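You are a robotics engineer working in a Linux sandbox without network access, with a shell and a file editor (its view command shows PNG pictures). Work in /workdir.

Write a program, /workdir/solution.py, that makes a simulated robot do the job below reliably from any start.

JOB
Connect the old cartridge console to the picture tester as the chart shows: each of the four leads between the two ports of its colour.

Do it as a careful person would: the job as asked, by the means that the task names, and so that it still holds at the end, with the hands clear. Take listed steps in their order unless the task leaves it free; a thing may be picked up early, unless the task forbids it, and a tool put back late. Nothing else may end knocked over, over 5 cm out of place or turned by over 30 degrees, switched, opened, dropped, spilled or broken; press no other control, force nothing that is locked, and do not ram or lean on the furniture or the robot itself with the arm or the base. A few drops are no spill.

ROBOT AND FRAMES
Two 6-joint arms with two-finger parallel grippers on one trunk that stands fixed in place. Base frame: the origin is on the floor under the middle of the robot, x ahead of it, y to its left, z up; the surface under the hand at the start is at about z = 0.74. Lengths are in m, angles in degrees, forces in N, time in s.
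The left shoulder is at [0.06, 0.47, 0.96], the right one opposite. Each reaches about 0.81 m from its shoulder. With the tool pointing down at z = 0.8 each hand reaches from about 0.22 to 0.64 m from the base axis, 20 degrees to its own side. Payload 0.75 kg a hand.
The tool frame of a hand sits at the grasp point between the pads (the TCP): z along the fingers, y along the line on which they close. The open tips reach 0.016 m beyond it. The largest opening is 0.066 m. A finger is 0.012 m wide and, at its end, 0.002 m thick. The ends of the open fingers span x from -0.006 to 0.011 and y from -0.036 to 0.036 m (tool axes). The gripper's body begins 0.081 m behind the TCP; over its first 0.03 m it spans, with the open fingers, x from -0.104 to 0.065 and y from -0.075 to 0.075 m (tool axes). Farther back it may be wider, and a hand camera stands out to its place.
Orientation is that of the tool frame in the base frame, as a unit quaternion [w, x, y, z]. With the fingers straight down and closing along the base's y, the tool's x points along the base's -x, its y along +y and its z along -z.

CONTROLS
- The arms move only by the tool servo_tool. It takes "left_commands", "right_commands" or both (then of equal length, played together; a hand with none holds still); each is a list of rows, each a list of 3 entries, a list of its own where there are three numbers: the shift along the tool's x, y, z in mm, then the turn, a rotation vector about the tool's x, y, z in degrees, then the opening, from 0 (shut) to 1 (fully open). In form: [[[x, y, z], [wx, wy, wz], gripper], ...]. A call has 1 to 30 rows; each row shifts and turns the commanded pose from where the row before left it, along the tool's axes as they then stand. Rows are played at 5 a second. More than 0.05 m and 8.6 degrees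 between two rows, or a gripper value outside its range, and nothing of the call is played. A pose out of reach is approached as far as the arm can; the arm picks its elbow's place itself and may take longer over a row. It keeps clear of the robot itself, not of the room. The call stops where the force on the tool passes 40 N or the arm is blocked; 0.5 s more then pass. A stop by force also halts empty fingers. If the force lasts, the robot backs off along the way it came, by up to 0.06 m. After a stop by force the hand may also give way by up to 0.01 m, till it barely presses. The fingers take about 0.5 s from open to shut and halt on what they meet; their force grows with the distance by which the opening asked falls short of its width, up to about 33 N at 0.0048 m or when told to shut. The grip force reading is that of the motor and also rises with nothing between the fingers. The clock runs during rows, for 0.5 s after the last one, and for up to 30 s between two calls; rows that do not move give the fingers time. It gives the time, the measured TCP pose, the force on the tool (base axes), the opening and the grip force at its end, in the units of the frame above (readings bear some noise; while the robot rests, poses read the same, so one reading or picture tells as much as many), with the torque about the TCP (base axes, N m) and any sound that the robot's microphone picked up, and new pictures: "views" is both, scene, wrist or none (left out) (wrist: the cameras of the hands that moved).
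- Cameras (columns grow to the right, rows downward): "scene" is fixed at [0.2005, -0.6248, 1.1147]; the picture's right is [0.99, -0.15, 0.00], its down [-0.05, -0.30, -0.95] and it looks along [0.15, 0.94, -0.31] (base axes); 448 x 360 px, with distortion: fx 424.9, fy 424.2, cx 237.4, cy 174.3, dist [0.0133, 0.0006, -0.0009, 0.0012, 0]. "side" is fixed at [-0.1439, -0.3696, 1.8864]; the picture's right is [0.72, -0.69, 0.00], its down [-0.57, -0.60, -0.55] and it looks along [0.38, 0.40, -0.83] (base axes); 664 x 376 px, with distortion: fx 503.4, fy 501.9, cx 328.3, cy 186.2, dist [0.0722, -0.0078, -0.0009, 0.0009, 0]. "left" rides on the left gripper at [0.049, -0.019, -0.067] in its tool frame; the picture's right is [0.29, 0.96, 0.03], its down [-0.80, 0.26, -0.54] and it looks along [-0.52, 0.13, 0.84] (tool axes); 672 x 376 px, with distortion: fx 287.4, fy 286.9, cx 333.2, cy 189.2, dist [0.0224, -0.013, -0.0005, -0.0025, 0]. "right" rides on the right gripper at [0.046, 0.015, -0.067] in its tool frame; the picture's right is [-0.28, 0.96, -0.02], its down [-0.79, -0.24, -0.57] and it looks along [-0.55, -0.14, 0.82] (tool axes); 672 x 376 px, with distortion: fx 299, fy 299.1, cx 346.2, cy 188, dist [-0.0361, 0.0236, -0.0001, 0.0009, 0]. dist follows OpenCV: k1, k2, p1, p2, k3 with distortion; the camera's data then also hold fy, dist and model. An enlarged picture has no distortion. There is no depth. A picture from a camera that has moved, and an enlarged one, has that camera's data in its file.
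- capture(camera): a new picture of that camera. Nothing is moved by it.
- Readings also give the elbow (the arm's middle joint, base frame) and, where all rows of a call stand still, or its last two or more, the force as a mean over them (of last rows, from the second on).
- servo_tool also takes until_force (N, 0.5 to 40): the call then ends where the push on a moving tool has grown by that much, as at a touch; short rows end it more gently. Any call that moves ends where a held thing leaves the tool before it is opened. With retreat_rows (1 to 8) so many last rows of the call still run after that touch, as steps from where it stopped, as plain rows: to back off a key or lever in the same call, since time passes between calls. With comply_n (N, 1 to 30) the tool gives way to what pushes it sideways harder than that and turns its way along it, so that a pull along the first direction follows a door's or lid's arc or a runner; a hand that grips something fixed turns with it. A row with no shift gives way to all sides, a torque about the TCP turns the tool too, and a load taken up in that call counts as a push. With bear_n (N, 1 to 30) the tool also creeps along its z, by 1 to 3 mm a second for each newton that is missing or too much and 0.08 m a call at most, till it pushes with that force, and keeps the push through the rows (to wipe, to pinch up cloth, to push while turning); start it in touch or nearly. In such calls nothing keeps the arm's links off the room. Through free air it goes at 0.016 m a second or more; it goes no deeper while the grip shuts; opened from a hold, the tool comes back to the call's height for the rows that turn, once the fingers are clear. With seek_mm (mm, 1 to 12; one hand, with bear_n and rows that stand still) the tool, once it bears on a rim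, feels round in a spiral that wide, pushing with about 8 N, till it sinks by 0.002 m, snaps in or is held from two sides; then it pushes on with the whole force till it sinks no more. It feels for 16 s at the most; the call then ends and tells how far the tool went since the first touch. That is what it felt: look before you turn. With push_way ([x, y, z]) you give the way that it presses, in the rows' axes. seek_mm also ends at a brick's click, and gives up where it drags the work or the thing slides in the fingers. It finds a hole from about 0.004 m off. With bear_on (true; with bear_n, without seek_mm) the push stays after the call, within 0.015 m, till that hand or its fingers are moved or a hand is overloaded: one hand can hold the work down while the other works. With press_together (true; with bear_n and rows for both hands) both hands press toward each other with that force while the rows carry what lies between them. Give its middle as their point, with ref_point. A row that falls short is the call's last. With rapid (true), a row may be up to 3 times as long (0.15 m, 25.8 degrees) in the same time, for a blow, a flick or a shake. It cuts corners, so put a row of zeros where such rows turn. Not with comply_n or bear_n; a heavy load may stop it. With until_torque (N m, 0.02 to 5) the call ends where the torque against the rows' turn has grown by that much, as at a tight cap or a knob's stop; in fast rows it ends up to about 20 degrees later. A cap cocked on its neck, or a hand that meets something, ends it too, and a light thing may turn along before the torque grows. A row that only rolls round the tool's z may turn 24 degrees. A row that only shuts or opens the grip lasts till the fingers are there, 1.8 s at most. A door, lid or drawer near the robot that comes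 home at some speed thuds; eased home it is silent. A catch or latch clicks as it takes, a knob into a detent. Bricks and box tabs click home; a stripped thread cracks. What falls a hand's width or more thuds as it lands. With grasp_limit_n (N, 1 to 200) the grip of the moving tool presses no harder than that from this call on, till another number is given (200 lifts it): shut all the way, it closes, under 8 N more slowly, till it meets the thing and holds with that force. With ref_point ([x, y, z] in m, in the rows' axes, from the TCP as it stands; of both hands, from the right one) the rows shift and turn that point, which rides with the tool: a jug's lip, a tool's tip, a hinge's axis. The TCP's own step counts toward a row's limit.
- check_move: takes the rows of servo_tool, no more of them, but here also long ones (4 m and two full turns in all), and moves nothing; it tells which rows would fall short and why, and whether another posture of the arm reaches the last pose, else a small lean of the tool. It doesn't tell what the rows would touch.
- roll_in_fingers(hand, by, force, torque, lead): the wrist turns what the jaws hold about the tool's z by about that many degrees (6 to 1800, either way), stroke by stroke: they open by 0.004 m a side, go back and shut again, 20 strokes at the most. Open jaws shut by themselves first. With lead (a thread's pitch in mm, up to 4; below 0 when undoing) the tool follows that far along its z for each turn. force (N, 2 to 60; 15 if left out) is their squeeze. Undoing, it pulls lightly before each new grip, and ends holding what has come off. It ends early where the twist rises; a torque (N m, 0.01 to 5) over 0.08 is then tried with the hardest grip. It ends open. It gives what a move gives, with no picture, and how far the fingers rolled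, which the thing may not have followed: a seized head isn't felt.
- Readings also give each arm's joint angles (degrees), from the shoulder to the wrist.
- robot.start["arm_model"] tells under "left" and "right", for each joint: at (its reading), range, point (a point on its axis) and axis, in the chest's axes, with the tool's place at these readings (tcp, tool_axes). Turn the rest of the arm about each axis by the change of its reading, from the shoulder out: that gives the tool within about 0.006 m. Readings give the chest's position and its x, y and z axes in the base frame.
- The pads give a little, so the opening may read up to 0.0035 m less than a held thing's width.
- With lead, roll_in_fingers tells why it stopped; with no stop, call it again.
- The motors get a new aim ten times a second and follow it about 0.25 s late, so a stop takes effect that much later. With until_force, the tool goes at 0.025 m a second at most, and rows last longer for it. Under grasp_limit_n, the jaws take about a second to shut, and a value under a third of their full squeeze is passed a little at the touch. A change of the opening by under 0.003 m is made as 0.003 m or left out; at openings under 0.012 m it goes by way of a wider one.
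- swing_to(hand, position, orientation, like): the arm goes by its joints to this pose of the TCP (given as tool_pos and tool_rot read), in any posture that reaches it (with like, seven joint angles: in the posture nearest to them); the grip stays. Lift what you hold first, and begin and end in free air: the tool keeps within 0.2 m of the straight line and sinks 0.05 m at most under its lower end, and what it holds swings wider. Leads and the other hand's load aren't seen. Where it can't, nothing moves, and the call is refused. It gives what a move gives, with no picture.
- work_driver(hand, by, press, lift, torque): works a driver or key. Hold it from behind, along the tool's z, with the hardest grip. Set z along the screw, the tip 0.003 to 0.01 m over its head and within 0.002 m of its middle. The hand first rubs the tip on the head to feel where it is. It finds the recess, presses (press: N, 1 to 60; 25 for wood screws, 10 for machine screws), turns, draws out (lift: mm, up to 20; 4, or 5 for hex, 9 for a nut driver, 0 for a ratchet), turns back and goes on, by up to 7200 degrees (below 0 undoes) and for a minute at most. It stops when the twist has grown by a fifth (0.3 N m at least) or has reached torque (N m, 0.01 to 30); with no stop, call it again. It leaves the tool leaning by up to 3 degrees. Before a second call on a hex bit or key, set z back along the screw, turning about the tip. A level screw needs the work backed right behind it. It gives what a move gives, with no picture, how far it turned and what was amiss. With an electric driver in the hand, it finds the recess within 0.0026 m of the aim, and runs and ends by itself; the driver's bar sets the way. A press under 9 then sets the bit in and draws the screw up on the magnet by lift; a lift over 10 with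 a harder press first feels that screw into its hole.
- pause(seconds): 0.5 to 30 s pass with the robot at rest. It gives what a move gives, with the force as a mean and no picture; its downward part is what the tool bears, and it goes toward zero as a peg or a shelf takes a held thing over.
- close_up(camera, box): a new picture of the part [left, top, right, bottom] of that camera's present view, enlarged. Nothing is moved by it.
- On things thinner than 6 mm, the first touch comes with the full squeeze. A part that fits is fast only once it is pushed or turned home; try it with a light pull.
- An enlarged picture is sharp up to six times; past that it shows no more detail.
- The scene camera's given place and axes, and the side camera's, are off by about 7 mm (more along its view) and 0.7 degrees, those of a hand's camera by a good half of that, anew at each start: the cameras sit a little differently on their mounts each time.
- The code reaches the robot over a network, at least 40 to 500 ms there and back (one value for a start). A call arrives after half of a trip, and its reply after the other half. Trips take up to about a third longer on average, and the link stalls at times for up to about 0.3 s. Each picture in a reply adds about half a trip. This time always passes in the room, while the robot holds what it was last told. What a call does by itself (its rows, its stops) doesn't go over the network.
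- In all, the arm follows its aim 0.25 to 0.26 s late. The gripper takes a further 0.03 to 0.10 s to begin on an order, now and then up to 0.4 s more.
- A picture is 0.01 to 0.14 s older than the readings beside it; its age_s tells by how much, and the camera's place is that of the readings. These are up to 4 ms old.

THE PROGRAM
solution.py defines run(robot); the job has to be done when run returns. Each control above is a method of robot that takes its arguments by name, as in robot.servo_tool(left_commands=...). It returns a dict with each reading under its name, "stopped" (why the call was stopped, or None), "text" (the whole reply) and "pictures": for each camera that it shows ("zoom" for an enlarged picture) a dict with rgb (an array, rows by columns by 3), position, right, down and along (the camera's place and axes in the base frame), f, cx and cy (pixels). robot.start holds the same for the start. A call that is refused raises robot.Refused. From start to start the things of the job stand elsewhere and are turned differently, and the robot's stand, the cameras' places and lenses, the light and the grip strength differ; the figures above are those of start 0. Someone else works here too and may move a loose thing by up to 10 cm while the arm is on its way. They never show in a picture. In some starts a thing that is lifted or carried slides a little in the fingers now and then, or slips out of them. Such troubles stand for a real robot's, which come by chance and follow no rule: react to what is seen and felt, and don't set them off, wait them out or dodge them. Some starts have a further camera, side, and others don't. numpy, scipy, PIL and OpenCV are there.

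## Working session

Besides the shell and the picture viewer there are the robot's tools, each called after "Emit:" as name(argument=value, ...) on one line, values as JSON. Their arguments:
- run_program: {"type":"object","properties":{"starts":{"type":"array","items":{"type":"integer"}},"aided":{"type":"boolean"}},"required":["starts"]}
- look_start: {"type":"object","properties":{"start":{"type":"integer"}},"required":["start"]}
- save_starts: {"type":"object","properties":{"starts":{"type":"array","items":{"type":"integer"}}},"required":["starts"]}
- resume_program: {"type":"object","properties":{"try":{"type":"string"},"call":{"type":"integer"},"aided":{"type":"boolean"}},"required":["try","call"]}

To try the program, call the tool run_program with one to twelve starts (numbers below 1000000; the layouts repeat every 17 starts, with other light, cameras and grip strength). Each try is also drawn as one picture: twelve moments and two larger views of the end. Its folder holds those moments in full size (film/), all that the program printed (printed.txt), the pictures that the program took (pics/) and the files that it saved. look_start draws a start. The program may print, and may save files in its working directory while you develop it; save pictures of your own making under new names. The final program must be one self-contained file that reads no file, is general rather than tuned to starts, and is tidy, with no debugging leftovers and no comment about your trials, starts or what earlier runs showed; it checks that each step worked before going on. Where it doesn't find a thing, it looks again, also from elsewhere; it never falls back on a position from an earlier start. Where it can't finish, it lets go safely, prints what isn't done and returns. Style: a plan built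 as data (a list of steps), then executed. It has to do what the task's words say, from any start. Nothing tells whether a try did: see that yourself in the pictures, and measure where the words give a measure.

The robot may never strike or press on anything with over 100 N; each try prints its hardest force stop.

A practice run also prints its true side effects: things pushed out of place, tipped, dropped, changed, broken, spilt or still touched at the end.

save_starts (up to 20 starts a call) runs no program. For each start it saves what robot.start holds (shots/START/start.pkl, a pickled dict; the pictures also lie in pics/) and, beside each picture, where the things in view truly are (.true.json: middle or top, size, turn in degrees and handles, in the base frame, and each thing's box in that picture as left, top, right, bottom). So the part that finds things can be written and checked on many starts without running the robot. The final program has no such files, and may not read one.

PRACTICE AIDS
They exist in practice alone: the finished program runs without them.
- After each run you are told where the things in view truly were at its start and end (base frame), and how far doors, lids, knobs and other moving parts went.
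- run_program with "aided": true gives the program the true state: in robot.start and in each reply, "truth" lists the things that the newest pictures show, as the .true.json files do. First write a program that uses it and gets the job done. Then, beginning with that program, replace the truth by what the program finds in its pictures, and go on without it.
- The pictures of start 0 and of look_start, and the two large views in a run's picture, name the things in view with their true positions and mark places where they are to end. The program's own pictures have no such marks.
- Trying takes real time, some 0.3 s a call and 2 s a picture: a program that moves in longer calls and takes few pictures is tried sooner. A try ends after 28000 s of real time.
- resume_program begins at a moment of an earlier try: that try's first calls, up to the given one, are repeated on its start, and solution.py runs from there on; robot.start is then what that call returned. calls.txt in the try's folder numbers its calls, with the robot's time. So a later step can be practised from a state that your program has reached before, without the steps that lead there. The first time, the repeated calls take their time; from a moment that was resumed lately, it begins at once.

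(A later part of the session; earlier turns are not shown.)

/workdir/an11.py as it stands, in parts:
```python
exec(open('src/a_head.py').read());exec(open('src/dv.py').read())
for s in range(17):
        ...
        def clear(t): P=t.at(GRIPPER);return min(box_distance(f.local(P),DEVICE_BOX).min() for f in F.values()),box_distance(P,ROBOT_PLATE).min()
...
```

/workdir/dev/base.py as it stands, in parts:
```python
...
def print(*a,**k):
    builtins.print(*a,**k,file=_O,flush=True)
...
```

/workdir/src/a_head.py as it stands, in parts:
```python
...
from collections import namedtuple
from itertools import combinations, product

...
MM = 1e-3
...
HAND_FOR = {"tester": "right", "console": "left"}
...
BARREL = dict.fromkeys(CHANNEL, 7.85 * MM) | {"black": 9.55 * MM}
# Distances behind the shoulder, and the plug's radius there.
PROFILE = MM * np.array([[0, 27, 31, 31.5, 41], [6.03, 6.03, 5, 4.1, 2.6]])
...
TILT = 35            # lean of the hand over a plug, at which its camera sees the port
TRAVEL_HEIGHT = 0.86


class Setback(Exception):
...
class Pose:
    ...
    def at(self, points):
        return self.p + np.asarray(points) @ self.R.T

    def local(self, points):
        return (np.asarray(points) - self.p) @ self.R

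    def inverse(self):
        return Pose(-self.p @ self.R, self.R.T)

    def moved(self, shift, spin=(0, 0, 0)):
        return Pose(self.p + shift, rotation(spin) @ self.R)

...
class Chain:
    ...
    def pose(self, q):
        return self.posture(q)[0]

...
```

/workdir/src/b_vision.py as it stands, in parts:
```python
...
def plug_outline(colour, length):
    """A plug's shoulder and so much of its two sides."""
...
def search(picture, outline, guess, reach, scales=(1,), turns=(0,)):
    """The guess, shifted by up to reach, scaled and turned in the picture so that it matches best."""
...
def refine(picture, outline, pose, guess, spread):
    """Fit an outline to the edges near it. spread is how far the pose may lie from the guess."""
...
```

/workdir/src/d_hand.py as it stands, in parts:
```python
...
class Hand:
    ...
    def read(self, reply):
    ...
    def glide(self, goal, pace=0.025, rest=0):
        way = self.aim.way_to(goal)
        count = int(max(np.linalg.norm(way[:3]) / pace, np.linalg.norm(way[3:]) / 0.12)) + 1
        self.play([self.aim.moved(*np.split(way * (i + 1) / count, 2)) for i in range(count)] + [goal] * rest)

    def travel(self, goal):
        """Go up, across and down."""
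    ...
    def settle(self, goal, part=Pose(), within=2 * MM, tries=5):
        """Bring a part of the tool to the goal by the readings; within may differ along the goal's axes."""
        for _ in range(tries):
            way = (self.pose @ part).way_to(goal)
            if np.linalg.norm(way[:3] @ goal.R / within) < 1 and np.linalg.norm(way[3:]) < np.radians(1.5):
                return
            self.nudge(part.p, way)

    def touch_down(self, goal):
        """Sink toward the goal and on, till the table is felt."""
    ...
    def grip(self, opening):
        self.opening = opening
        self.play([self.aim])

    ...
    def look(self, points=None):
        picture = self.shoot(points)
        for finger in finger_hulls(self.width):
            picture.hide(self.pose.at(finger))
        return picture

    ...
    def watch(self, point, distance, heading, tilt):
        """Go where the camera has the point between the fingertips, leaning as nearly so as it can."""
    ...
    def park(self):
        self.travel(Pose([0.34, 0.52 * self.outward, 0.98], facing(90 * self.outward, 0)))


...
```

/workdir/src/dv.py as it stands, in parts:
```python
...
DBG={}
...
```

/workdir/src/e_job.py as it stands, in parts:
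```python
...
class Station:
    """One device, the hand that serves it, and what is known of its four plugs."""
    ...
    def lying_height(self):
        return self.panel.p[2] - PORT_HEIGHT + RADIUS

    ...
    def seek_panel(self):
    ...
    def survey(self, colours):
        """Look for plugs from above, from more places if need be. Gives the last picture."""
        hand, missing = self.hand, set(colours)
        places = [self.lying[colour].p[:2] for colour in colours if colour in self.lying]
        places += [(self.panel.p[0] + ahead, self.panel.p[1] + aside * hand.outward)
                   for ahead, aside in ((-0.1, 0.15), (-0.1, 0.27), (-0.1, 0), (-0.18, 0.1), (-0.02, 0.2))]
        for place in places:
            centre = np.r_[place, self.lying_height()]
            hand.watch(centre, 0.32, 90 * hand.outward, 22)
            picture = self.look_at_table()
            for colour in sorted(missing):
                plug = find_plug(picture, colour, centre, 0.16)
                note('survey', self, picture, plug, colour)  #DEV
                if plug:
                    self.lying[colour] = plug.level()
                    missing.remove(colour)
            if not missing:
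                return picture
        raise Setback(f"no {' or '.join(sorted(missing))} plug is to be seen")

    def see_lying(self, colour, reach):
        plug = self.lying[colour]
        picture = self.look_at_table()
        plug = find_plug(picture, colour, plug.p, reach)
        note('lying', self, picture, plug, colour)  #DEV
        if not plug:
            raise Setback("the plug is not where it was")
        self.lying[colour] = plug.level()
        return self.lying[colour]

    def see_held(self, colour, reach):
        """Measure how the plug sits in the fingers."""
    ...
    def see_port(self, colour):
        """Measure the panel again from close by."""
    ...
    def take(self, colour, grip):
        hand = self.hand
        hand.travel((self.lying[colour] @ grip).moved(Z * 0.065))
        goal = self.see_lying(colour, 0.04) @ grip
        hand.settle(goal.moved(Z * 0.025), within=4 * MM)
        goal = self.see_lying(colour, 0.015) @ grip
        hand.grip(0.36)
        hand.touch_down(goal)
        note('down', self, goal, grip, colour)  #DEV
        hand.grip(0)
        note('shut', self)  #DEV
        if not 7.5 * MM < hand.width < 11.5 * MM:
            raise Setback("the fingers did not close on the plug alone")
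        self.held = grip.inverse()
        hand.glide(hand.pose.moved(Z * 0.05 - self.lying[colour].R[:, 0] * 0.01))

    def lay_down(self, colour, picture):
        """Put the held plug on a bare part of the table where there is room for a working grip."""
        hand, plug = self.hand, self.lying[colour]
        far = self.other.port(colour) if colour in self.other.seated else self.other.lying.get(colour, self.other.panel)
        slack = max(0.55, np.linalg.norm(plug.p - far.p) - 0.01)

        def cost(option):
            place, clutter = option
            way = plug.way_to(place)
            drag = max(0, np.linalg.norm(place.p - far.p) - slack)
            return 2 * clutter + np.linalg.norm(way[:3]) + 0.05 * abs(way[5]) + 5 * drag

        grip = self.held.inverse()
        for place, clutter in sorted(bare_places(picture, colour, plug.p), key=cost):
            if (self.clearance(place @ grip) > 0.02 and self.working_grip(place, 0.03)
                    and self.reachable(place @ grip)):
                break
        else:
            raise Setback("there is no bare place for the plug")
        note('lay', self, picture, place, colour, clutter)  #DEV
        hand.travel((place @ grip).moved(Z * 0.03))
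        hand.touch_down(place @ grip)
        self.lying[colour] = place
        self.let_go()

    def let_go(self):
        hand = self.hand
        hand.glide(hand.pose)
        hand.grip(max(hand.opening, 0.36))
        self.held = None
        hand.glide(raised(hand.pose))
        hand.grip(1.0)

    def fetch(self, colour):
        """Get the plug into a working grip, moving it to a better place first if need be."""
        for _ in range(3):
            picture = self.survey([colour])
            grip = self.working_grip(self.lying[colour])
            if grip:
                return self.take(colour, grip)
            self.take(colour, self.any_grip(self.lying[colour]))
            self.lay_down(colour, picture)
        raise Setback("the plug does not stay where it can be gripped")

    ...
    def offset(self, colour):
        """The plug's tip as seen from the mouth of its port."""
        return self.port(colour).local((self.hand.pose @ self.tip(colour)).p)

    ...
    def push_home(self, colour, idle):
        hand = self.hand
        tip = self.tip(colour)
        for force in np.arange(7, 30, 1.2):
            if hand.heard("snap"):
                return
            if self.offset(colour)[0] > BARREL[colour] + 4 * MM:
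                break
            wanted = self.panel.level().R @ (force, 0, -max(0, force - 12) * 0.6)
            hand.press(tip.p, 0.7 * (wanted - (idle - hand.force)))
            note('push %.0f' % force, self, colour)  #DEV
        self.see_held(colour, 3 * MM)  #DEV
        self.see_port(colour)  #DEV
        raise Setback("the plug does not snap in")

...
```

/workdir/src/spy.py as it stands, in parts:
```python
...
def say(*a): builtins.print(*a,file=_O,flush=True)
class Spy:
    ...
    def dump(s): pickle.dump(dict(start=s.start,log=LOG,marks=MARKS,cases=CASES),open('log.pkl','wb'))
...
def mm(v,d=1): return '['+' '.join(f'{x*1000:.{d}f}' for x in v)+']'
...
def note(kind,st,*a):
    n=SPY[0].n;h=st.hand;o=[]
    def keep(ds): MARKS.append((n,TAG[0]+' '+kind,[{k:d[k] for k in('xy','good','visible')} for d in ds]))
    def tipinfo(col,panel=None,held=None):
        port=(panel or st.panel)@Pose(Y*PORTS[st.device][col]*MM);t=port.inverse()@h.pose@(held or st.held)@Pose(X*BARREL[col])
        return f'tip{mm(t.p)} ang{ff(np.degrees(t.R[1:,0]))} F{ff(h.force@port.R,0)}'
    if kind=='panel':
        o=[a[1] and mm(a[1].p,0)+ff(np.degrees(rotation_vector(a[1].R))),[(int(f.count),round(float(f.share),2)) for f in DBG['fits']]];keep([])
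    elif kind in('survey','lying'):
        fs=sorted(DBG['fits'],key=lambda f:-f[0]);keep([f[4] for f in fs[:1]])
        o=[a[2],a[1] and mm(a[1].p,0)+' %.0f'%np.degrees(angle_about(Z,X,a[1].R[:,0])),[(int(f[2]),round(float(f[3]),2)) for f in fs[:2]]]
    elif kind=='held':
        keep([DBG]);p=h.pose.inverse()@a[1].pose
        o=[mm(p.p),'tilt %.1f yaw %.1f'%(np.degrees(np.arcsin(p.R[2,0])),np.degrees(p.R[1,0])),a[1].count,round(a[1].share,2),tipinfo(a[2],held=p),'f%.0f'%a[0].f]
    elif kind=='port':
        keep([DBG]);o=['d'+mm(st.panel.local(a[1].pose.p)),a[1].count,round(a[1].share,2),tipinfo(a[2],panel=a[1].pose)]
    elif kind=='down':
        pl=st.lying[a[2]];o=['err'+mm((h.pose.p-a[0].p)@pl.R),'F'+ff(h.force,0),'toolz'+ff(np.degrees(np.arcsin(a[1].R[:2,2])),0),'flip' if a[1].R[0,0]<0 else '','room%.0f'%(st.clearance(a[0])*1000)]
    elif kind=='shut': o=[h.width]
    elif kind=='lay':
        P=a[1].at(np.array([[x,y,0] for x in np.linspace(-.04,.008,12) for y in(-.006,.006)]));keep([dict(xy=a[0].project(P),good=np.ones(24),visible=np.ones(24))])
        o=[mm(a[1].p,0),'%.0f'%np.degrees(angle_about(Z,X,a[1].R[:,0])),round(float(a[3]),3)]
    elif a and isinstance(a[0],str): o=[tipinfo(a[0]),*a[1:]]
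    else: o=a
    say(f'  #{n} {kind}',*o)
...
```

```bash
cd /workdir && python3 - <<'EOF'
s=open('src/e_job.py').read()
s=s.replace('''        self.see_held(colour, 3 * MM)  #DEV
        self.see_port(colour)  #DEV
''','')
s=s.replace('''        note('shut', self)  #DEV
''','''        note('shut', self)  #DEV
        if hand.width > PLUG_WIDTH[1]:
            # Another lead lies alongside: close above it.
            higher = hand.pose.moved(Z * 3.5 * MM)
            hand.grip(0.36)
            hand.settle(higher, within=MM)
            hand.grip(0)
            note('shut', self)  #DEV
''').replace("7.5 * MM < hand.width < 11.5 * MM","PLUG_WIDTH[0] < hand.width < PLUG_WIDTH[1]")
s=s.replace('''        hand.travel((place @ grip).moved(Z * 0.03))
        hand.touch_down(place @ grip)
        self.lying[colour] = place
        self.let_go()
''','''        self.lying[colour] = place
        self.put_down(place)

    def put_down(self, place):
        goal = place @ self.held.inverse()
        self.hand.travel(goal.moved(Z * 0.03))
        self.hand.touch_down(goal)
        self.let_go()
''').replace("def lay_down","def set_aside").replace("self.lay_down","self.set_aside").replace("        hand, plug = self.hand, self.lying[colour]\n        far","        plug = self.lying[colour]\n        far")
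s=s.replace('''        places = [self.lying[colour].p[:2] for colour in colours if colour in self.lying]
        places += [(self.panel.p[0] + ahead, self.panel.p[1] + aside * hand.outward)
                   for ahead, aside in ((-0.1, 0.15), (-0.1, 0.27), (-0.1, 0), (-0.18, 0.1), (-0.02, 0.2))]
        for place in places:
            centre = np.r_[place, self.lying_height()]
            hand.watch(centre, 0.32, 90 * hand.outward, 22)
''','''        places = [(*self.lying[colour].p[:2], 0.27) for colour in colours if colour in self.lying]
        places += [(self.panel.p[0] + ahead, self.panel.p[1] + aside * hand.outward, 0.32)
                   for ahead, aside in ((-0.1, 0.13), (-0.1, 0.25), (-0.1, 0), (-0.18, 0.1), (-0.02, 0.2))]
        for *place, distance in places:
            centre = np.r_[place, self.lying_height()]
            hand.watch(centre, distance, 90 * hand.outward, 25)
''')
s=s.rstrip()+'''
        self.hand.park()

    def inspect(self):
        """Look at the panel, and count as seated only the plugs that are seen right home."""
        self.seek_panel()
        picture = self.hand.look(self.panel.at(list(product((-0.05, 0.01), (-0.09, 0.09), (0,)))))
        for colour in sorted(self.seated):
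            port, outline = self.port(colour), plug_outline(colour, 40 * MM)
            fit = refine(picture, outline, search(picture, outline, port, 8 * MM), port, np.repeat([0.003, 0.02], 3))
            note('inspect', self, picture, fit, colour)  #DEV
            if fit.count < 25 or port.local(fit.pose.p)[0] < -4 * MM:
                self.seated.remove(colour)
        self.hand.park()

    def explore(self):
        self.seek_panel()
        self.hand.park()

    def count_plugs(self):
        self.survey(CHANNEL)
        self.hand.park()

    def recover(self, colour):
        """Put a held plug back where it lay and get the hand clear."""
        hand = self.hand
        try:
            if self.held and hand.width > PLUG_WIDTH[0]:
                if np.linalg.norm(self.offset(colour)) < 0.02:
                    hand.glide(hand.pose.moved(self.panel.R[:, 0] * -0.025), 0.005)
                self.put_down(self.lying[colour])
        finally:
            self.let_go()
            hand.park()


'''
open('src/e_job.py','w').write(s)
s=open('src/a_head.py').read()
s=s.replace("# Distances behind","PLUG_WIDTH = (7.5 * MM, 11.2 * MM)       # what the gripper may read when shut on a plug\n# Distances behind")
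open('src/a_head.py','w').write(s)
s=open('src/spy.py').read()
s=s.replace("    elif kind=='shut'","    elif kind=='inspect': keep([DBG]);o=[a[2],mm(st.port(a[2]).local(a[1].pose.p)),a[1].count,round(a[1].share,2)]\n    elif kind=='shut'")
open('src/spy.py','w').write(s)
EOF
cat > src/f_run.py <<'EOF'
# ---------------------------------------------------------------- the plan

Step = namedtuple("Step", "action station colour", defaults=[None])


def execute(robot, plan):
    for action, station, colour in plan:
        for _ in range(TRIES):
            TAG[0] = f"{station.device} {colour or action.__name__}"; say('==', TAG[0], 't=%.0f' % robot.t)  #DEV
            try:
                action(station, colour) if colour else action(station)
                break
            except (Setback, robot.Refused) as trouble:
                print(f"{action.__name__} {station.device} {colour or ''}: {trouble}")
                say(f'  #{robot.n} SETBACK', trouble)  #DEV
                with suppress(Setback, robot.Refused):
                    station.recover(colour)


def connections(stations):
    """The plugs still to go in. Those right before a panel come first, as other leads will cover that place."""
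    def distance(step):
        plug = step.station.lying.get(step.colour)
        return np.linalg.norm(plug.p - step.station.panel.at(X * -0.02)) if plug else np.inf

    return sorted((Step(Station.connect, station, colour) for station in stations
                   for colour in CHANNEL if colour not in station.seated), key=distance)


def run(robot):
    stations = tester, console = [Station(robot, device) for device in HAND_FOR]
    tester.other, console.other = console, tester
    execute(robot, [Step(action, station) for action in (Station.rest, Station.explore) for station in stations])
    if tester.panel and console.panel:
        execute(robot, [Step(Station.count_plugs, station) for station in stations])
        for _ in range(ROUNDS):
            plan = connections(stations)
            if plan:
                execute(robot, plan + [Step(Station.inspect, station) for station in stations])
    for step in connections(stations):
        print(f"Not done: the {step.colour} lead is not connected to the {step.station.device}.")
EOF
python3 - <<'EOF'
s=open('/workdir/src/a_head.py').read()
s=s.replace("from itertools","from contextlib import suppress\nfrom itertools").replace("TRAVEL_HEIGHT = 0.86\n","TRAVEL_HEIGHT = 0.86\nTRIES, ROUNDS = 2, 2\n")
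open('/workdir/src/a_head.py','w').write(s)
s=open('/workdir/src/e_job.py').read()
s=s.replace("    def explore","    def rest(self):\n        self.hand.park()\n\n    def explore")
open('/workdir/src/e_job.py','w').write(s)
EOF
cat > dev/wrap.py <<'EOF'
_run=run
def run(robot):
    robot=Spy(robot);t=time.process_time()
    try: _run(robot)
    except Exception: say('CRASH',traceback.format_exc())
    finally: say('END cpu %.0f'%(time.process_time()-t));robot.dump()
EOF
cat > mk.sh <<'EOF'
#!/bin/bash
cd /workdir; cat src/a_head.py src/b_vision.py src/c_find.py src/d_hand.py src/e_job.py src/f_run.py src/dv.py src/spy.py ${1:-dev/wrap.py} > solution.py; python3 -m py_compile solution.py
EOF
cat > rep.py <<'EOF'
import sys,glob,re
for g in sys.argv[1:]:
  for d in sorted(glob.glob(f'/workdir/runs/{g}*'),key=lambda d:int(d.split('start')[1])):
    print('#####',d.split('/')[-1]);txt=open(d+'/out.txt').read()
    for b in txt.split('== ')[1:]:
        L=b.split('\n');o=[]
        for i,l in enumerate(L):
            if ' lay ' in l: o.append('aside')
            if ' shut ' in l and not 0.0088<float(l.split()[-1])<0.0106: o.append('w'+l.split()[-1])
            if ' roll ' in l: o.append('T'+re.search(r'tilt (\S+)',L[i-1]).group(1)[:-2])
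            if 'SETBACK' in l or 'CRASH' in l: o.append(l.strip()[:110])
            if 'EVENT' in l and 'snap None' not in l: o.append(l.strip()[:90])
        n=b.count(' feel ')//2
        if n>1: o.append('feel%d'%n)
        p=[l for l in L if ' push ' in l]
        if p: m=re.search(r'push (\S+) tip\[(\S+).*F(\[.*\])',p[-1]);o.append('p%s/%s'%m.group(1,2))
        if 'inspect' in L[0]: o+=[' '.join(re.search(r'inspect (\w)\w+ \[(\S+).*\] (\d+)',l).groups()) for l in L[1:] if ' inspect ' in l]
        if o: print('',L[0][0]+L[0].split()[1][:3],*o,end=' |')
    print(txt[txt.rfind('END'):].strip(),txt[txt.find('CRASH'):][:900] if 'CRASH' in txt else '')
EOF
./mk.sh
```

```text
(no output)
```

Emit:
run_program(starts=[0,2,3], aided=true)

```text
start 0: the program ran to its end; ended at 1419 s after 1408 calls; force stops 7, the hardest at 66 N; side effects: av console was pushed out of place; picture: runs/021_start0/film.png
truly, at the start (base frame, m): red lead middle [0.257, 0.157, 0.742]; red plug middle [0.259, 0.441, 0.745], turned 0.0 degrees; red plug middle [0.255, -0.126, 0.745], turned 0.0 degrees; black lead middle [0.322, 0.216, 0.742]; black plug middle [0.345, 0.488, 0.745], turned 18.0 degrees; black plug middle [0.297, -0.063, 0.745], turned -6.0 degrees; yellow lead middle [0.331, 0.152, 0.743]; yellow plug middle [0.328, 0.435, 0.745], turned 0.0 degrees; yellow plug middle [0.334, -0.131, 0.745], turned 1.0 degrees; white lead middle [0.381, 0.189, 0.742]; white plug middle [0.391, 0.472, 0.745], turned -2.0 degrees; white plug middle [0.371, -0.095, 0.745], turned -2.0 degrees; picture tester middle [0.465, -0.009, 0.782], turned -83.0 degrees; old cartridge console middle [0.465, 0.316, 0.786], turned -82.0 degrees; wiring chart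 middle [0.663, 0.103, 0.881], turned -91.0 degrees
truly, at the end (base frame, m): red lead middle [0.284, 0.187, 0.75]; red plug middle [0.287, 0.413, 0.746], turned -142.0 degrees; red plug middle [0.387, -0.012, 0.775], turned 111.0 degrees; black lead middle [0.314, 0.138, 0.746]; black plug middle [0.357, 0.377, 0.746], turned -53.0 degrees; black plug middle [0.294, -0.044, 0.746], turned -77.0 degrees; yellow lead middle [0.322, 0.17, 0.752]; yellow plug middle [0.326, 0.392, 0.795], turned 131.0 degrees; yellow plug middle [0.401, -0.054, 0.775], turned 106.0 degrees; white lead middle [0.362, 0.147, 0.747]; white plug middle [0.384, 0.404, 0.746], turned -2.0 degrees; white plug middle [0.362, 0.039, 0.751], turned 106.0 degrees; old cartridge console middle [0.388, 0.359, 0.794], turned -110.0 degrees
truly, parts that move: light switch rocker turns from -7 (shut) to 7 (open) degrees: 7 at the start, 7 to 7 on the way, 7 at the end
e fingers
connect tester black: the plug does not snap in
connect tester black: no black plug is to be seen
connect console yellow: the left arm stopped: stopped in row 1 (left hand): the force on the tool passed its limit at 40 N (the readings are from after the stop); the commanded pose is now the measured one
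connect console yellow: the plug does not snap in
connect console white: the left arm stopped: stopped in row 2 (left hand): the force on the tool passed its limit at 65 N (the readings are from after the stop); the commanded pose is now the measured one
connect console white: the left arm stopped: stopped in row 2 (left hand): the force on the tool passed its limit at 40 N (the readings are from after the stop); the commanded pose is now the measured one
connect console black: the plug is not where it was
connect console black: the plug is not where it was
connect console red: the plug does not snap in
connect console red: the plug does not snap in
connect console black: the plug does not snap in
connect console black: the plug is not where it was
connect tester white: no white plug is to be seen
connect tester white: no white plug is to be seen
connect tester black: the plug is not where it was
connect tester black: the plug is not where it was
connect console white: the left arm stopped: stopped in row 2 (left hand): the force on the tool passed its limit at 49 N (the readings are from after the stop); the commanded pose is now the measured one
connect console white: the left arm stopped: stopped in row 2 (left hand): the force on the tool passed its limit at 66 N (the readings are from after the stop); the commanded pose is now the measured one
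connect console yellow: the plug does not snap in
connect console yellow: the table is not where it should be
connect console red: the plug does not snap in
connect console red: the left arm stopped: stopped in row 1 (left hand): the force on the tool passed its limit at 44 N (the readings are from after the stop); the commanded pose is now the measured one
inspect console : it found no way there; nothing moved
inspect console : it found no way there; nothing moved
Not done: the yellow lead is not connected to the console.
Not done: the black lead is not connected to the console.
Not done: the white lead is not connected to the console.
Not done: the black lead is not connected to the tester.
Not done: the white lead is not connected to the tester.
Not done: the red lead is not connected to the console.

start 2: the program ran to its end; ended at 1546 s after 1676 calls; force stops 1, the hardest at 42 N; side effects: none; picture: runs/021_start2/film.png
truly, at the start (base frame, m): red lead middle [0.332, -0.021, 0.741]; red plug middle [0.387, 0.256, 0.744], turned -11.0 degrees; red plug middle [0.277, -0.299, 0.744], turned -11.0 degrees; black lead middle [0.357, -0.147, 0.742]; black plug middle [0.358, 0.135, 0.745], turned -7.0 degrees; black plug middle [0.352, -0.428, 0.744], turned -1.0 degrees; yellow lead middle [0.354, -0.148, 0.741]; yellow plug middle [0.41, 0.13, 0.744], turned -11.0 degrees; yellow plug middle [0.3, -0.425, 0.744], turned -11.0 degrees; white lead middle [0.388, -0.083, 0.743]; white plug middle [0.438, 0.196, 0.744], turned -12.0 degrees; white plug middle [0.324, -0.357, 0.744], turned 170.0 degrees; old cartridge console middle [0.523, 0.002, 0.784], turned -108.0 degrees; picture tester middle [0.498, -0.245, 0.78],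 turned -111.0 degrees; wiring chart middle [0.713, -0.116, 0.868], turned -95.0 degrees
truly, at the end (base frame, m): red lead middle [0.399, -0.018, 0.751]; red plug middle [0.439, 0.08, 0.746], turned -2.0 degrees; red plug middle [0.411, -0.242, 0.775], turned 59.0 degrees; black lead middle [0.415, -0.05, 0.761]; black plug middle [0.54, 0.096, 0.774], turned -119.0 degrees; black plug middle [0.378, -0.309, 0.744], turned -178.0 degrees; yellow lead middle [0.369, -0.095, 0.749]; yellow plug middle [0.51, 0.048, 0.773], turned -122.0 degrees; yellow plug middle [0.414, -0.293, 0.774], turned -95.0 degrees; white lead middle [0.403, -0.045, 0.753]; white plug middle [0.488, 0.015, 0.773], turned 56.0 degrees; white plug middle [0.417, -0.21, 0.773], turned 88.0 degrees; picture tester middle [0.481, -0.283, 0.78], turned -93.0 degrees
truly, parts that move: light switch rocker turns from -7 (shut) to 7 (open) degrees: 7 at the start, 7 to 7 on the way, 7 at the end
connect console yellow: the plug does not snap in
connect console yellow: the plug does not snap in
connect console black: the plug is not where it was
connect console black: the plug does not snap in
connect tester white: the port is not where it was
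connect console white: the plug does not snap in
connect tester red: the plug does not snap in
connect tester red: the right arm stopped: stopped in row 3 (right hand): the force on the tool passed its limit at 42 N (the readings are from after the stop); the commanded pose is now the measured one
connect tester black: the plug is not where it was
connect tester black: the plug is not where it was
connect console red: the plug is not where it was
connect console red: no red plug is to be seen
connect console red: the plug is not where it was
connect console red: the plug is not where it was
connect tester red: the fingers did not close on the plug alone
connect tester red: the fingers did not close on the plug alone
connect tester black: the plug is not where it was
connect tester black: the plug is not where it was
connect console black: the plug does not snap in
inspect console : the console is not to be seen
inspect console : the console is not to be seen
Not done: the red lead is not connected to the tester.
Not done: the black lead is not connected to the tester.
Not done: the red lead is not connected to the console.
Not done: the white lead is not connected to the tester.

start 3: the program ran to its end; ended at 1573 s after 1487 calls; force stops 3, the hardest at 52 N; side effects: none; picture: runs/021_start3/film.png
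truly, at the start (base frame, m): red lead middle [0.251, 0.016, 0.745]; red plug middle [0.278, 0.299, 0.748], turned -6.0 degrees; red plug middle [0.224, -0.267, 0.748], turned -5.0 degrees; black lead middle [0.278, -0.087, 0.747]; black plug middle [0.28, 0.181, 0.748], turned -14.0 degrees; black plug middle [0.319, -0.36, 0.748], turned -4.0 degrees; yellow lead middle [0.278, -0.028, 0.745]; yellow plug middle [0.32, 0.245, 0.748], turned -17.0 degrees; yellow plug middle [0.287, -0.307, 0.748], turned 7.0 degrees; white lead middle [0.269, -0.104, 0.746]; white plug middle [0.357, 0.161, 0.748], turned 163.0 degrees; white plug middle [0.221, -0.38, 0.748], turned -15.0 degrees; old cartridge console middle [0.458, 0.137, 0.789], turned -83.0 degrees; picture tester middle [0.461, -0.164, 0.785], turned -90.0 degrees; wiring chart middle [0.648, -0.137, 0.875], turned -93.0 degrees
truly, at the end (base frame, m): red lead middle [0.287, 0.078, 0.754]; red plug middle [0.272, 0.305, 0.749], turned -91.0 degrees; red plug middle [0.381, -0.149, 0.778], turned -81.0 degrees; black lead middle [0.341, -0.017, 0.753]; black plug middle [0.391, 0.236, 0.777], turned -71.0 degrees; black plug middle [0.396, -0.252, 0.778], turned -86.0 degrees; yellow lead middle [0.341, -0.042, 0.76]; yellow plug middle [0.4, 0.178, 0.778], turned -79.0 degrees; yellow plug middle [0.387, -0.195, 0.777], turned 104.0 degrees; white lead middle [0.317, -0.099, 0.753]; white plug middle [0.403, 0.138, 0.777], turned 91.0 degrees; white plug middle [0.253, -0.363, 0.748], turned -180.0 degrees; picture tester middle [0.454, -0.172, 0.785], turned -82.0 degrees; old cartridge console middle [0.469, 0.173, 0.789], turned -85.0 degrees
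connect console black: the plug does not snap in
connect console black: the table is not where it should be
connect console red: the plug does not snap in
connect console red: the left arm stopped: stopped in row 1 (left hand): the force on the tool passed its limit at 48 N (the readings are from after the stop); the commanded pose is now the measured one
connect tester white: the right arm stopped: stopped in row 1 (right hand): the arm was blocked; the commanded pose is now the measured one
connect tester white: the plug does not find its port
connect console black: the left arm stopped: out of reach
connect console black: the left arm stopped: out of reach
connect console red: the left arm stopped: stopped in row 1 (left hand): the force on the tool passed its limit at 52 N (the readings are from after the stop); the commanded pose is now the measured one
connect console red: the left arm stopped: stopped in row 1 (left hand): the force on the tool passed its limit at 51 N (the readings are from after the stop); the commanded pose is now the measured one
connect tester white: the plug does not snap in
connect tester white: the plug does not stay where it can be gripped
Not done: the red lead is not connected to the console.
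Not done: the black lead is not connected to the console.
Not done: the white lead is not connected to the tester.
```

```bash
cd /workdir; python3 rep.py 021
```

```text
##### 021_start0
 twhi aside T34 #215 EVENT servo_tool None stopped in row 1 (right hand): the arm was blocked; the command #215 SETBACK the right arm stopped: stopped in row 1 (right hand): the arm was blocked; the commanded pose is  #217 EVENT servo_tool None stopped in row 4 (right hand): the arm was blocked; the command feel6 p17/8.2 | twhi #253 SETBACK the plug does not sit right in the fingers | tbla T33 #360 SETBACK the plug does not snap in #372 EVENT servo_tool None stopped in row 1 (right hand): the force on the tool passed its feel3 p14/17.6 | tbla aside #427 SETBACK no black plug is to be seen | tyel T33 p15/7.9 | cyel #510 EVENT servo_tool None stopped in row 1 (left hand): the force on the tool passed its  #510 SETBACK the left arm stopped: stopped in row 1 (left hand): the force on the tool passed its limit at 40  | cyel T33 #604 SETBACK the plug does not snap in feel3 p21/12.3 | cwhi #631 EVENT servo_tool None stopped in row 2 (left hand): the force on the tool passed its  #631 SETBACK the left arm stopped: stopped in row 2 (left hand): the force on the tool passed its limit at 65  | cwhi #645 EVENT servo_tool None stopped in row 2 (left hand): the force on the tool passed its  #645 SETBACK the left arm stopped: stopped in row 2 (left hand): the force on the tool passed its limit at 40  | tred T31 p18/7.2 | cbla #716 SETBACK the plug is not where it was | cbla #735 SETBACK the plug is not where it was | cred T30 #845 SETBACK the plug does not snap in feel3 p15/12.9 | cred T33 #914 SETBACK the plug does not snap in p14/13.0 | tins r 0.1 63 y 2.4 60 | cbla T33 #1010 SETBACK the plug does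 not snap in p14/15.9 | cbla #1045 SETBACK the plug is not where it was | twhi #1066 SETBACK no white plug is to be seen | twhi #1087 SETBACK no white plug is to be seen | tbla #1100 SETBACK the plug is not where it was | tbla #1114 SETBACK the plug is not where it was | cwhi #1129 EVENT servo_tool None stopped in row 2 (left hand): the force on the tool passed its #1129 SETBACK the left arm stopped: stopped in row 2 (left hand): the force on the tool passed its limit at 49 | cwhi #1143 EVENT servo_tool None stopped in row 2 (left hand): the force on the tool passed its #1143 SETBACK the left arm stopped: stopped in row 2 (left hand): the force on the tool passed its limit at 66 | cyel T34 #1211 SETBACK the plug does not snap in #1213 EVENT swing_to None stopped (left hand): the held thing left the tool; the commanded p24/17.7 | cyel #1252 SETBACK the table is not where it should be | cred T33 #1343 SETBACK the plug does not snap in #1349 EVENT servo_tool None stopped in row 1 (left hand): the held thing left the tool; th feel3 p17/14.0 | cred #1375 EVENT servo_tool None stopped in row 1 (left hand): the force on the tool passed its #1375 SETBACK the left arm stopped: stopped in row 1 (left hand): the force on the tool passed its limit at 44 | tins r 0.2 63 y 2.1 55 | cins #1392 SETBACK it found no way there; nothing moved | cins #1400 SETBACK it found no way there; nothing moved |END cpu 155 
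##### 021_start2
 cyel T37 #149 SETBACK the plug does not snap in feel4 p14/12.7 | cyel T45 #256 SETBACK the plug does not snap in feel3 p18/13.9 | cbla #290 SETBACK the plug is not where it was | cbla T39 #360 SETBACK the plug does not snap in p18/13.9 | twhi T37 #409 SETBACK the port is not where it was | twhi aside T40 p15/10.2 | cwhi T34 #628 SETBACK the plug does not snap in feel3 p19/13.0 | cwhi T47 feel7 p21/8.8 | tred T37 #918 SETBACK the plug does not snap in #920 EVENT swing_to None stopped (right hand): the held thing left the tool; the commanded p18/22.1 | tred #933 EVENT servo_tool None stopped in row 3 (right hand): the force on the tool passed its #933 SETBACK the right arm stopped: stopped in row 3 (right hand): the force on the tool passed its limit at 4 | tbla #947 SETBACK the plug is not where it was | tbla #960 SETBACK the plug is not where it was | tyel T37 p14/7.9 | cred #1036 SETBACK the plug is not where it was | cred aside #1087 SETBACK no red plug is to be seen | tins w -1.4 28 y 2.5 60 | cins w -0.3 65 | cred #1127 SETBACK the plug is not where it was | cred #1147 SETBACK the plug is not where it was | tred w0.0056 #1180 SETBACK the fingers did not close on the plug alone | tred w0.0046 #1210 SETBACK the fingers did not close on the plug alone | tbla #1227 SETBACK the plug is not where it was | tbla #1240 SETBACK the plug is not where it was | cyel T37 feel6 p17/7.3 | cbla aside T36 #1527 SETBACK the plug does not snap in feel2 p21/13.7 | cbla T33 p19/9.2 | tins w -1.8 23 y 2.6 58 | cins #1649 SETBACK the console is not to be seen | cins #1669 SETBACK the console is not to be seen |END cpu 200 
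##### 021_start3
 cwhi aside T34 feel3 p18/8.9 | cbla T34 #219 SETBACK the plug does not snap in feel3 p17/19.1 | cbla #272 SETBACK the table is not where it should be | cyel T33 p13/8.3 | tyel T35 feel3 p18/7.4 | tred w0.0108 T34 feel3 p21/8.5 | cred aside T35 #642 SETBACK the plug does not snap in feel3 p18/23.8 | cred #680 EVENT servo_tool None stopped in row 1 (left hand): the force on the tool passed its  #680 SETBACK the left arm stopped: stopped in row 1 (left hand): the force on the tool passed its limit at 48  | tbla aside T35 p13/9.4 | twhi T34 #854 EVENT servo_tool None stopped in row 1 (right hand): the arm was blocked; the command #854 SETBACK the right arm stopped: stopped in row 1 (right hand): the arm was blocked; the commanded pose is  feel2 p21/10.4 | twhi aside T36 #1060 SETBACK the plug does not find its port feel8 | tins b 3.0 50 r 2.8 52 y 0.6 65 | cins w 1.5 45 y 0.8 60 | cbla #1115 SETBACK the left arm stopped: out of reach | cbla #1136 SETBACK the left arm stopped: out of reach | cred #1160 EVENT servo_tool None stopped in row 1 (left hand): the force on the tool passed its #1160 SETBACK the left arm stopped: stopped in row 1 (left hand): the force on the tool passed its limit at 52 | cred #1184 EVENT servo_tool None stopped in row 1 (left hand): the force on the tool passed its #1184 SETBACK the left arm stopped: stopped in row 1 (left hand): the force on the tool passed its limit at 51 | twhi aside aside T35 #1355 SETBACK the plug does not snap in feel4 p21/14.0 | twhi aside aside aside #1461 SETBACK the plug does not stay where it can be gripped | tins b 2.3 49 r 2.9 53 y 0.7 65 | cins w 1.1 41 y 3.0 48 |END cpu 159 
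```

View /workdir/runs/021_start3/film.png

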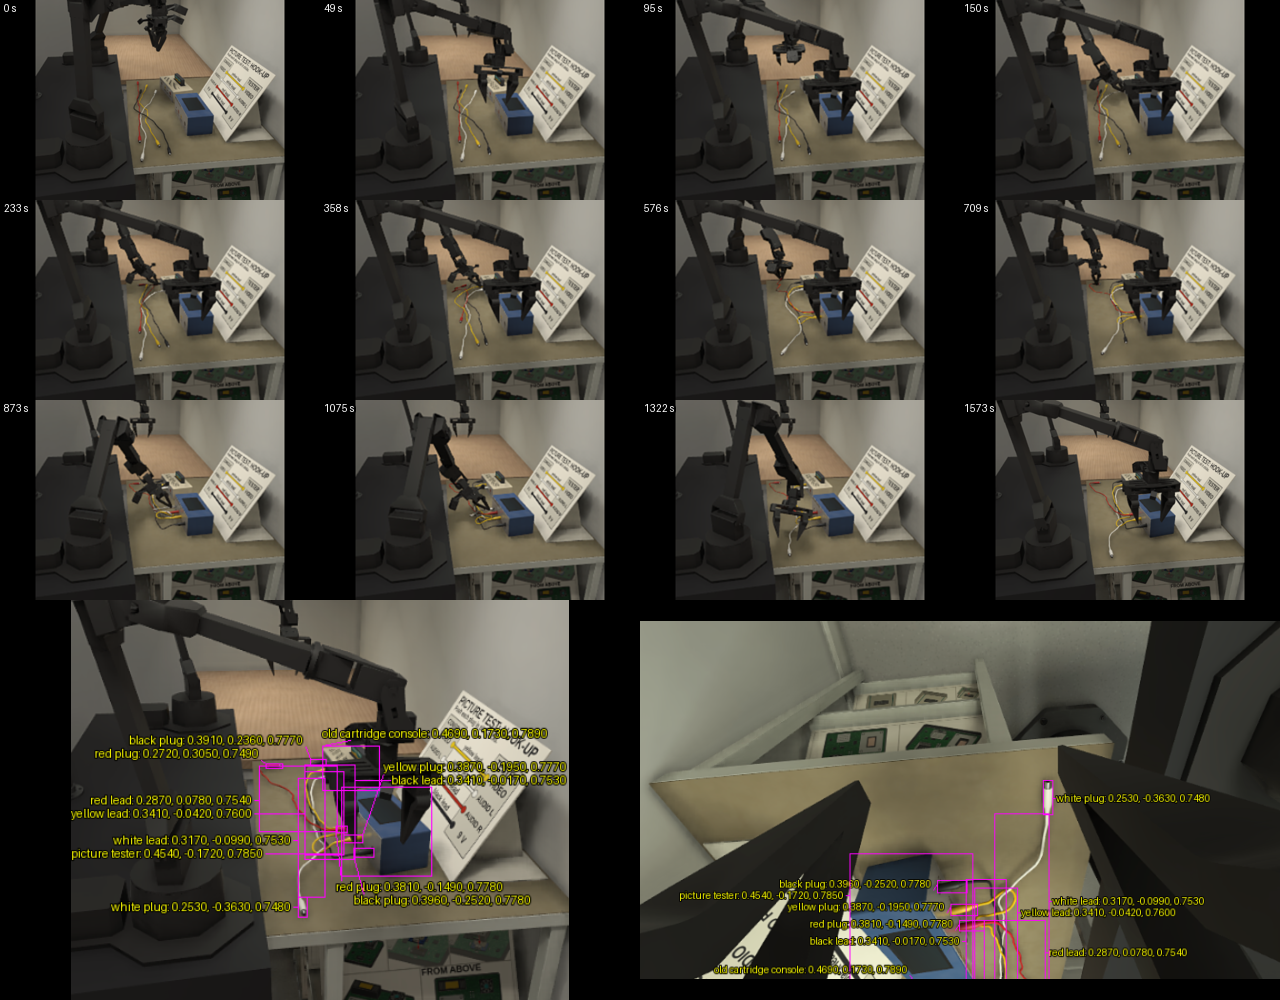

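```bash
cd /workdir && grep -v sink runs/021_start3/out.txt | sed -n '18,135p' | cut -c1-150
```

```text
  #34 survey yellow [326 260 742] 72 [(65, 0.99), (34, 0.74)]
== console white t=62
  #40 survey white [363 177 739] 72 [(59, 0.95), (32, 0.8)]
  #43 lying white [364 175 741] 72 [(59, 0.97), (30, 0.81)]
  #45 lying white [365 174 742] 71 [(55, 0.96), (36, 0.81)]
  #50 down err[0.3 -0.2 10.6] F[-6 5 10] toolz[30 -21]  room25
  #51 shut 0.0102
  #52 lay [349 166 742] 60 -0.0
  #66 survey white [353 166 739] 47 [(61, 0.97), (29, 0.79)]
  #69 lying white [351 166 742] 47 [(59, 0.97), (42, 0.8)]
  #71 lying white [351 165 745] 47 [(61, 0.98), (46, 0.76)]
  #79 down err[0.1 0.2 2.4] F[-5 7 11] toolz[35 -0]  room28
  #80 shut 0.0099
  #85 panel [404 134 780][1.1 -0.6 6.3] [(245, 0.99), (245, 0.99), (245, 0.99), (245, 0.99)]
  #86 held [13.1 -0.8 20.6] tilt 34.7 yaw -0.1 47 0.98 tip[-31.8 4.6 72.6] ang[0.5 -0.2] F[1 -3 1] f807
  #86 roll 0 25.0
  #89 held [13.8 -0.5 20.6] tilt 34.5 yaw -0.0 52 1.0 tip[-11.5 -1.1 4.4] ang[0.2 -1.0] F[-2 2 2] f1383
  #90 port d[-0.3 -0.9 0.2] 180 0.83 tip[-11.2 -0.2 4.2] ang[0.2 -1.3] F[-2 2 2]
  #95 port d[-0.3 0.0 -0.3] 172 0.83 tip[-2.5 0.2 0.5] ang[0.0 -0.3] F[1 -3 -2]
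  #96 adv tip[0.1 0.6 2.5] ang[0.3 0.3] F[-2 3 0]
  #97 feel tip[0.6 0.6 2.6] ang[0.3 0.2] F[-6 1 2]
  #98 feel tip[0.6 0.6 2.7] ang[0.4 0.3] F[-7 2 -0]
  #99 held [13.4 -1.0 20.7] tilt 34.5 yaw 0.1 50 0.98 tip[0.4 1.0 2.4] ang[0.3 0.2] F[-7 2 -0] f1250
  #100 port d[0.3 0.0 -0.1] 166 0.86 tip[0.0 1.0 2.4] ang[0.3 0.3] F[-7 2 -0]
  #104 port d[-0.2 0.0 0.1] 167 0.83 tip[-1.9 -0.4 1.6] ang[0.2 -0.1] F[1 -3 -1]
  #105 adv tip[-0.7 -0.5 1.5] ang[-0.5 0.3] F[2 -4 -2]
  #106 feel tip[0.2 -0.4 1.2] ang[-0.7 0.2] F[-2 -4 -3]
  #107 feel tip[0.2 -0.3 1.2] ang[-0.8 0.2] F[-7 -5 -4]
  #108 held [13.5 -0.7 20.5] tilt 34.0 yaw 0.1 49 0.98 tip[0.2 -0.6 1.5] ang[-0.9 0.7] F[-7 -5 -4] f1250
  #109 port d[-0.1 -0.1 0.1] 167 0.86 tip[0.3 -0.5 1.4] ang[-0.9 0.7] F[-7 -5 -4]
  #120 port d[-0.3 0.0 -0.1] 182 0.84 tip[-3.1 0.4 -1.7] ang[0.2 0.1] F[1 -3 -2]
  #121 adv tip[-1.4 -0.2 -1.3] ang[0.0 0.1] F[-2 3 1]
  #122 adv tip[-0.2 0.2 -1.7] ang[0.0 0.1] F[-2 3 1]
  #123 feel tip[1.2 -0.4 -0.8] ang[-0.5 0.2] F[-4 2 1]
  #124 feel tip[1.7 -0.5 -0.7] ang[-0.2 0.2] F[-10 4 2]
  #125 held [13.4 -0.8 20.4] tilt 34.4 yaw 0.1 50 1.0 tip[1.5 -0.3 -0.8] ang[-0.3 -0.2] F[-10 4 2] f1236
  #126 port d[0.2 0.0 0.1] 175 0.9 tip[1.3 -0.4 -0.9] ang[-0.3 -0.1] F[-10 4 2]
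  #127 push 7 tip[1.3 -0.4 -0.9] ang[-0.3 -0.1] F[-8 4 2]
  #128 push 8 tip[1.9 -0.1 -0.4] ang[-0.1 -0.1] F[-9 2 -1]
  #129 push 9 tip[2.0 -0.1 -0.4] ang[-0.1 -0.1] F[-11 0 -1]
  #130 push 11 tip[2.0 -0.1 -0.4] ang[-0.1 -0.1] F[-11 3 1]
  #131 push 12 tip[3.2 -0.0 -0.3] ang[-0.2 -0.0] F[-12 2 0]
  #132 push 13 tip[3.8 -0.2 -0.3] ang[-0.2 -0.0] F[-14 1 1]
  #133 push 14 tip[5.0 -0.6 -0.2] ang[-0.5 0.1] F[-13 1 -1]
  #134 push 15 tip[5.8 -1.1 -0.1] ang[-0.6 0.2] F[-15 -0 2]
  #135 push 17 tip[6.1 -1.2 -0.3] ang[-0.7 0.1] F[-18 5 3]
   #136 EVENT servo_tool snap None
  #136 push 18 tip[8.9 -1.1 -0.3] ang[-1.3 0.2] F[-15 -1 0]
  #136 seated tip[8.9 -1.1 -0.3] ang[-1.3 0.2] F[-15 -1 0]
== console black t=171
  #147 survey black [284 196 745] 75 [(59, 0.82), (37, 0.67)]
  #150 lying black [284 196 744] 75 [(60, 0.73), (35, 0.6)]
  #152 lying black [284 195 745] 75 [(61, 0.65), (31, 0.6)]
  #160 down err[-0.3 -0.1 2.2] F[-2 0 13] toolz[35 -0]  room20
  #161 shut 0.0102
  #167 panel [405 132 777][0.5 -0.4 6.8] [(209, 0.81), (208, 0.8), (208, 0.8), (111, 0.42)]
  #168 held [13.8 -0.9 21.9] tilt 34.7 yaw -0.7 50 0.93 tip[-33.1 2.4 79.7] ang[0.4 0.3] F[0 -1 1] f807
  #168 roll 0 25.0
  #174 held [13.6 -0.7 21.2] tilt 34.2 yaw -0.4 52 1.0 tip[-12.6 0.2 5.4] ang[-0.1 -0.7] F[2 -3 -1] f1401
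  #175 port d[-1.4 -0.8 0.8] 112 0.93 tip[-11.0 1.0 4.2] ang[-0.2 -0.8] F[2 -3 -1]
  #178 port d[-0.0 -0.2 0.1] 111 0.93 tip[-2.1 0.6 -0.5] ang[0.5 -0.3] F[-0 1 1]
  #179 adv tip[-1.8 0.0 -1.6] ang[-0.1 -0.7] F[-2 2 0]
  #180 adv tip[0.1 -0.3 0.3] ang[0.1 -0.1] F[0 1 -3]
  #181 feel tip[0.1 -0.3 0.7] ang[0.1 -0.1] F[-2 -1 -7]
  #182 feel tip[0.6 -0.1 1.0] ang[0.4 -0.0] F[-7 -0 -5]
  #183 held [14.7 -1.3 22.4] tilt 35.8 yaw -0.2 60 0.98 tip[2.2 0.5 0.4] ang[0.2 -1.6] F[-7 -0 -5] f1265
  #184 port d[1.0 1.3 -0.3] 107 0.97 tip[0.5 -0.8 0.6] ang[0.8 -1.6] F[-7 -0 -5]
  #190 port d[0.4 0.0 0.4] 116 0.97 tip[-3.6 0.3 1.8] ang[0.1 -0.8] F[0 -0 1]
  #191 adv tip[-2.7 0.6 1.6] ang[0.2 -0.4] F[-0 1 1]
  #192 adv tip[-1.8 -0.3 2.1] ang[0.2 -0.1] F[-1 3 2]
  #193 adv tip[-0.9 -0.2 1.4] ang[0.2 -0.1] F[-1 2 1]
  #194 adv tip[1.5 -0.4 1.7] ang[-0.1 -0.2] F[-0 0 -1]
  #195 feel tip[1.8 -1.0 1.8] ang[-0.1 -0.1] F[-3 2 -1]
  #196 feel tip[1.8 -0.9 1.8] ang[0.0 -0.1] F[-8 -2 -4]
  #197 held [13.8 -0.5 21.9] tilt 36.5 yaw -0.0 54 0.98 tip[0.8 -1.7 1.6] ang[-0.2 -0.8] F[-8 -2 -4] f1281
  #198 port d[0.3 0.1 -0.1] 108 0.98 tip[0.5 -1.8 1.7] ang[-0.2 -0.8] F[-8 -2 -4]
  #204 port d[-0.2 -0.3 -0.3] 112 0.93 tip[-3.1 0.0 -2.1] ang[0.2 -0.5] F[1 -1 1]
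  #205 adv tip[-1.7 1.4 -2.4] ang[0.3 -0.6] F[-1 2 2]
  #206 adv tip[-0.7 -0.2 -2.4] ang[-0.1 -0.3] F[-2 2 1]
  #207 feel tip[1.4 -0.3 -1.9] ang[-0.1 -0.1] F[-3 3 1]
  #208 feel tip[2.0 -0.3 -1.6] ang[0.1 0.0] F[-8 2 3]
  #209 held [13.6 -0.4 22.2] tilt 36.4 yaw -0.1 53 0.96 tip[2.0 -0.4 -1.8] ang[0.2 0.2] F[-8 2 3] f1281
  #210 port d[0.2 -0.0 -0.1] 108 0.98 tip[1.8 -0.3 -1.8] ang[0.3 0.2] F[-8 2 3]
  #211 push 7 tip[1.8 -0.4 -1.7] ang[0.3 0.3] F[-8 2 3]
  #212 push 8 tip[2.2 -0.4 -1.5] ang[0.3 0.3] F[-10 2 2]
  #213 push 9 tip[2.3 -0.4 -1.5] ang[0.3 0.4] F[-11 1 2]
  #214 push 11 tip[2.4 -0.5 -1.5] ang[0.3 0.4] F[-11 2 2]
  #215 push 12 tip[2.3 -0.5 -1.5] ang[0.3 0.3] F[-13 3 4]
  #216 push 13 tip[6.9 1.7 -0.7] ang[0.1 0.6] F[-9 -1 -4]
  #217 push 14 tip[10.9 3.9 -0.0] ang[0.5 0.6] F[-9 0 -1]
  #218 push 15 tip[11.8 3.6 -0.2] ang[0.5 0.5] F[-15 1 1]
  #219 push 17 tip[19.1 8.0 0.3] ang[1.1 0.6] F[-12 2 1]
  #219 SETBACK the plug does not snap in
== console black t=267
  #244 survey black None [(34, 0.66), (32, 0.59)]
  #246 survey black None [(37, 0.6), (33, 0.59)]
  #248 survey black [405 207 755] 11 [(45, 0.76), (25, 0.7)]
  #252 lying black [394 220 775] 9 [(59, 0.81), (25, 0.71)]
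  #256 lying black [394 219 776] 9 [(63, 0.6), (13, 0.58)]
  #272 SETBACK the table is not where it should be
== console yellow t=310
  #281 survey yellow [331 260 739] 68 [(65, 0.98), (33, 0.73)]
  #284 lying yellow [331 260 739] 68 [(63, 0.82), (36, 0.59)]
  #287 lying yellow [331 258 743] 68 [(63, 0.75), (37, 0.52)]
  #293 down err[-0.2 -0.6 6.9] F[-1 1 6] toolz[35 -7]  room22
  #294 shut 0.0099
  #299 panel [402 151 779][0.9 -0.2 2.6] [(190, 0.95), (115, 0.57), (113, 0.6), (87, 0.42)]
  #300 held [12.1 -1.1 22.7] tilt 33.7 yaw -1.4 48 1.0 tip[-30.6 -18.0 76.0] ang[5.7 1.2] F[-1 -1 2] f783
  #300 roll 0 21.51540262833994
  #306 held [12.2 -0.9 22.0] tilt 33.9 yaw -1.1 46 0.98 tip[-12.0 0.7 5.3] ang[-0.2 -2.0] F[2 -3 -2] f1383
  #307 port d[-0.9 -0.7 0.1] 146 0.87 tip[-11.1 1.3 5.3] ang[-0.1 -2.4] F[2 -3 -2]
  #316 port d[0.0 -0.2 0.0] 147 0.89 tip[-3.0 0.3 0.0] ang[0.2 -0.8] F[1 -1 -1]
  #317 adv tip[-1.4 1.2 -0.6] ang[0.4 -0.6] F[-1 2 1]
  #318 adv tip[-1.2 0.4 -0.2] ang[0.3 -0.4] F[-2 2 1]
  #319 adv tip[-0.1 -0.2 -1.0] ang[-0.2 -0.3] F[-2 2 2]
  #320 feel tip[1.3 -0.2 -0.8] ang[-0.2 -0.4] F[-5 1 0]
  #321 feel tip[2.2 -0.2 -0.7] ang[-0.3 -0.3] F[-6 1 -2]
  #322 held [12.1 -0.9 22.2] tilt 33.8 yaw -0.8 47 1.0 tip[2.3 -0.3 -0.9] ang[-0.5 -0.2] F[-6 1 -2] f1251
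```

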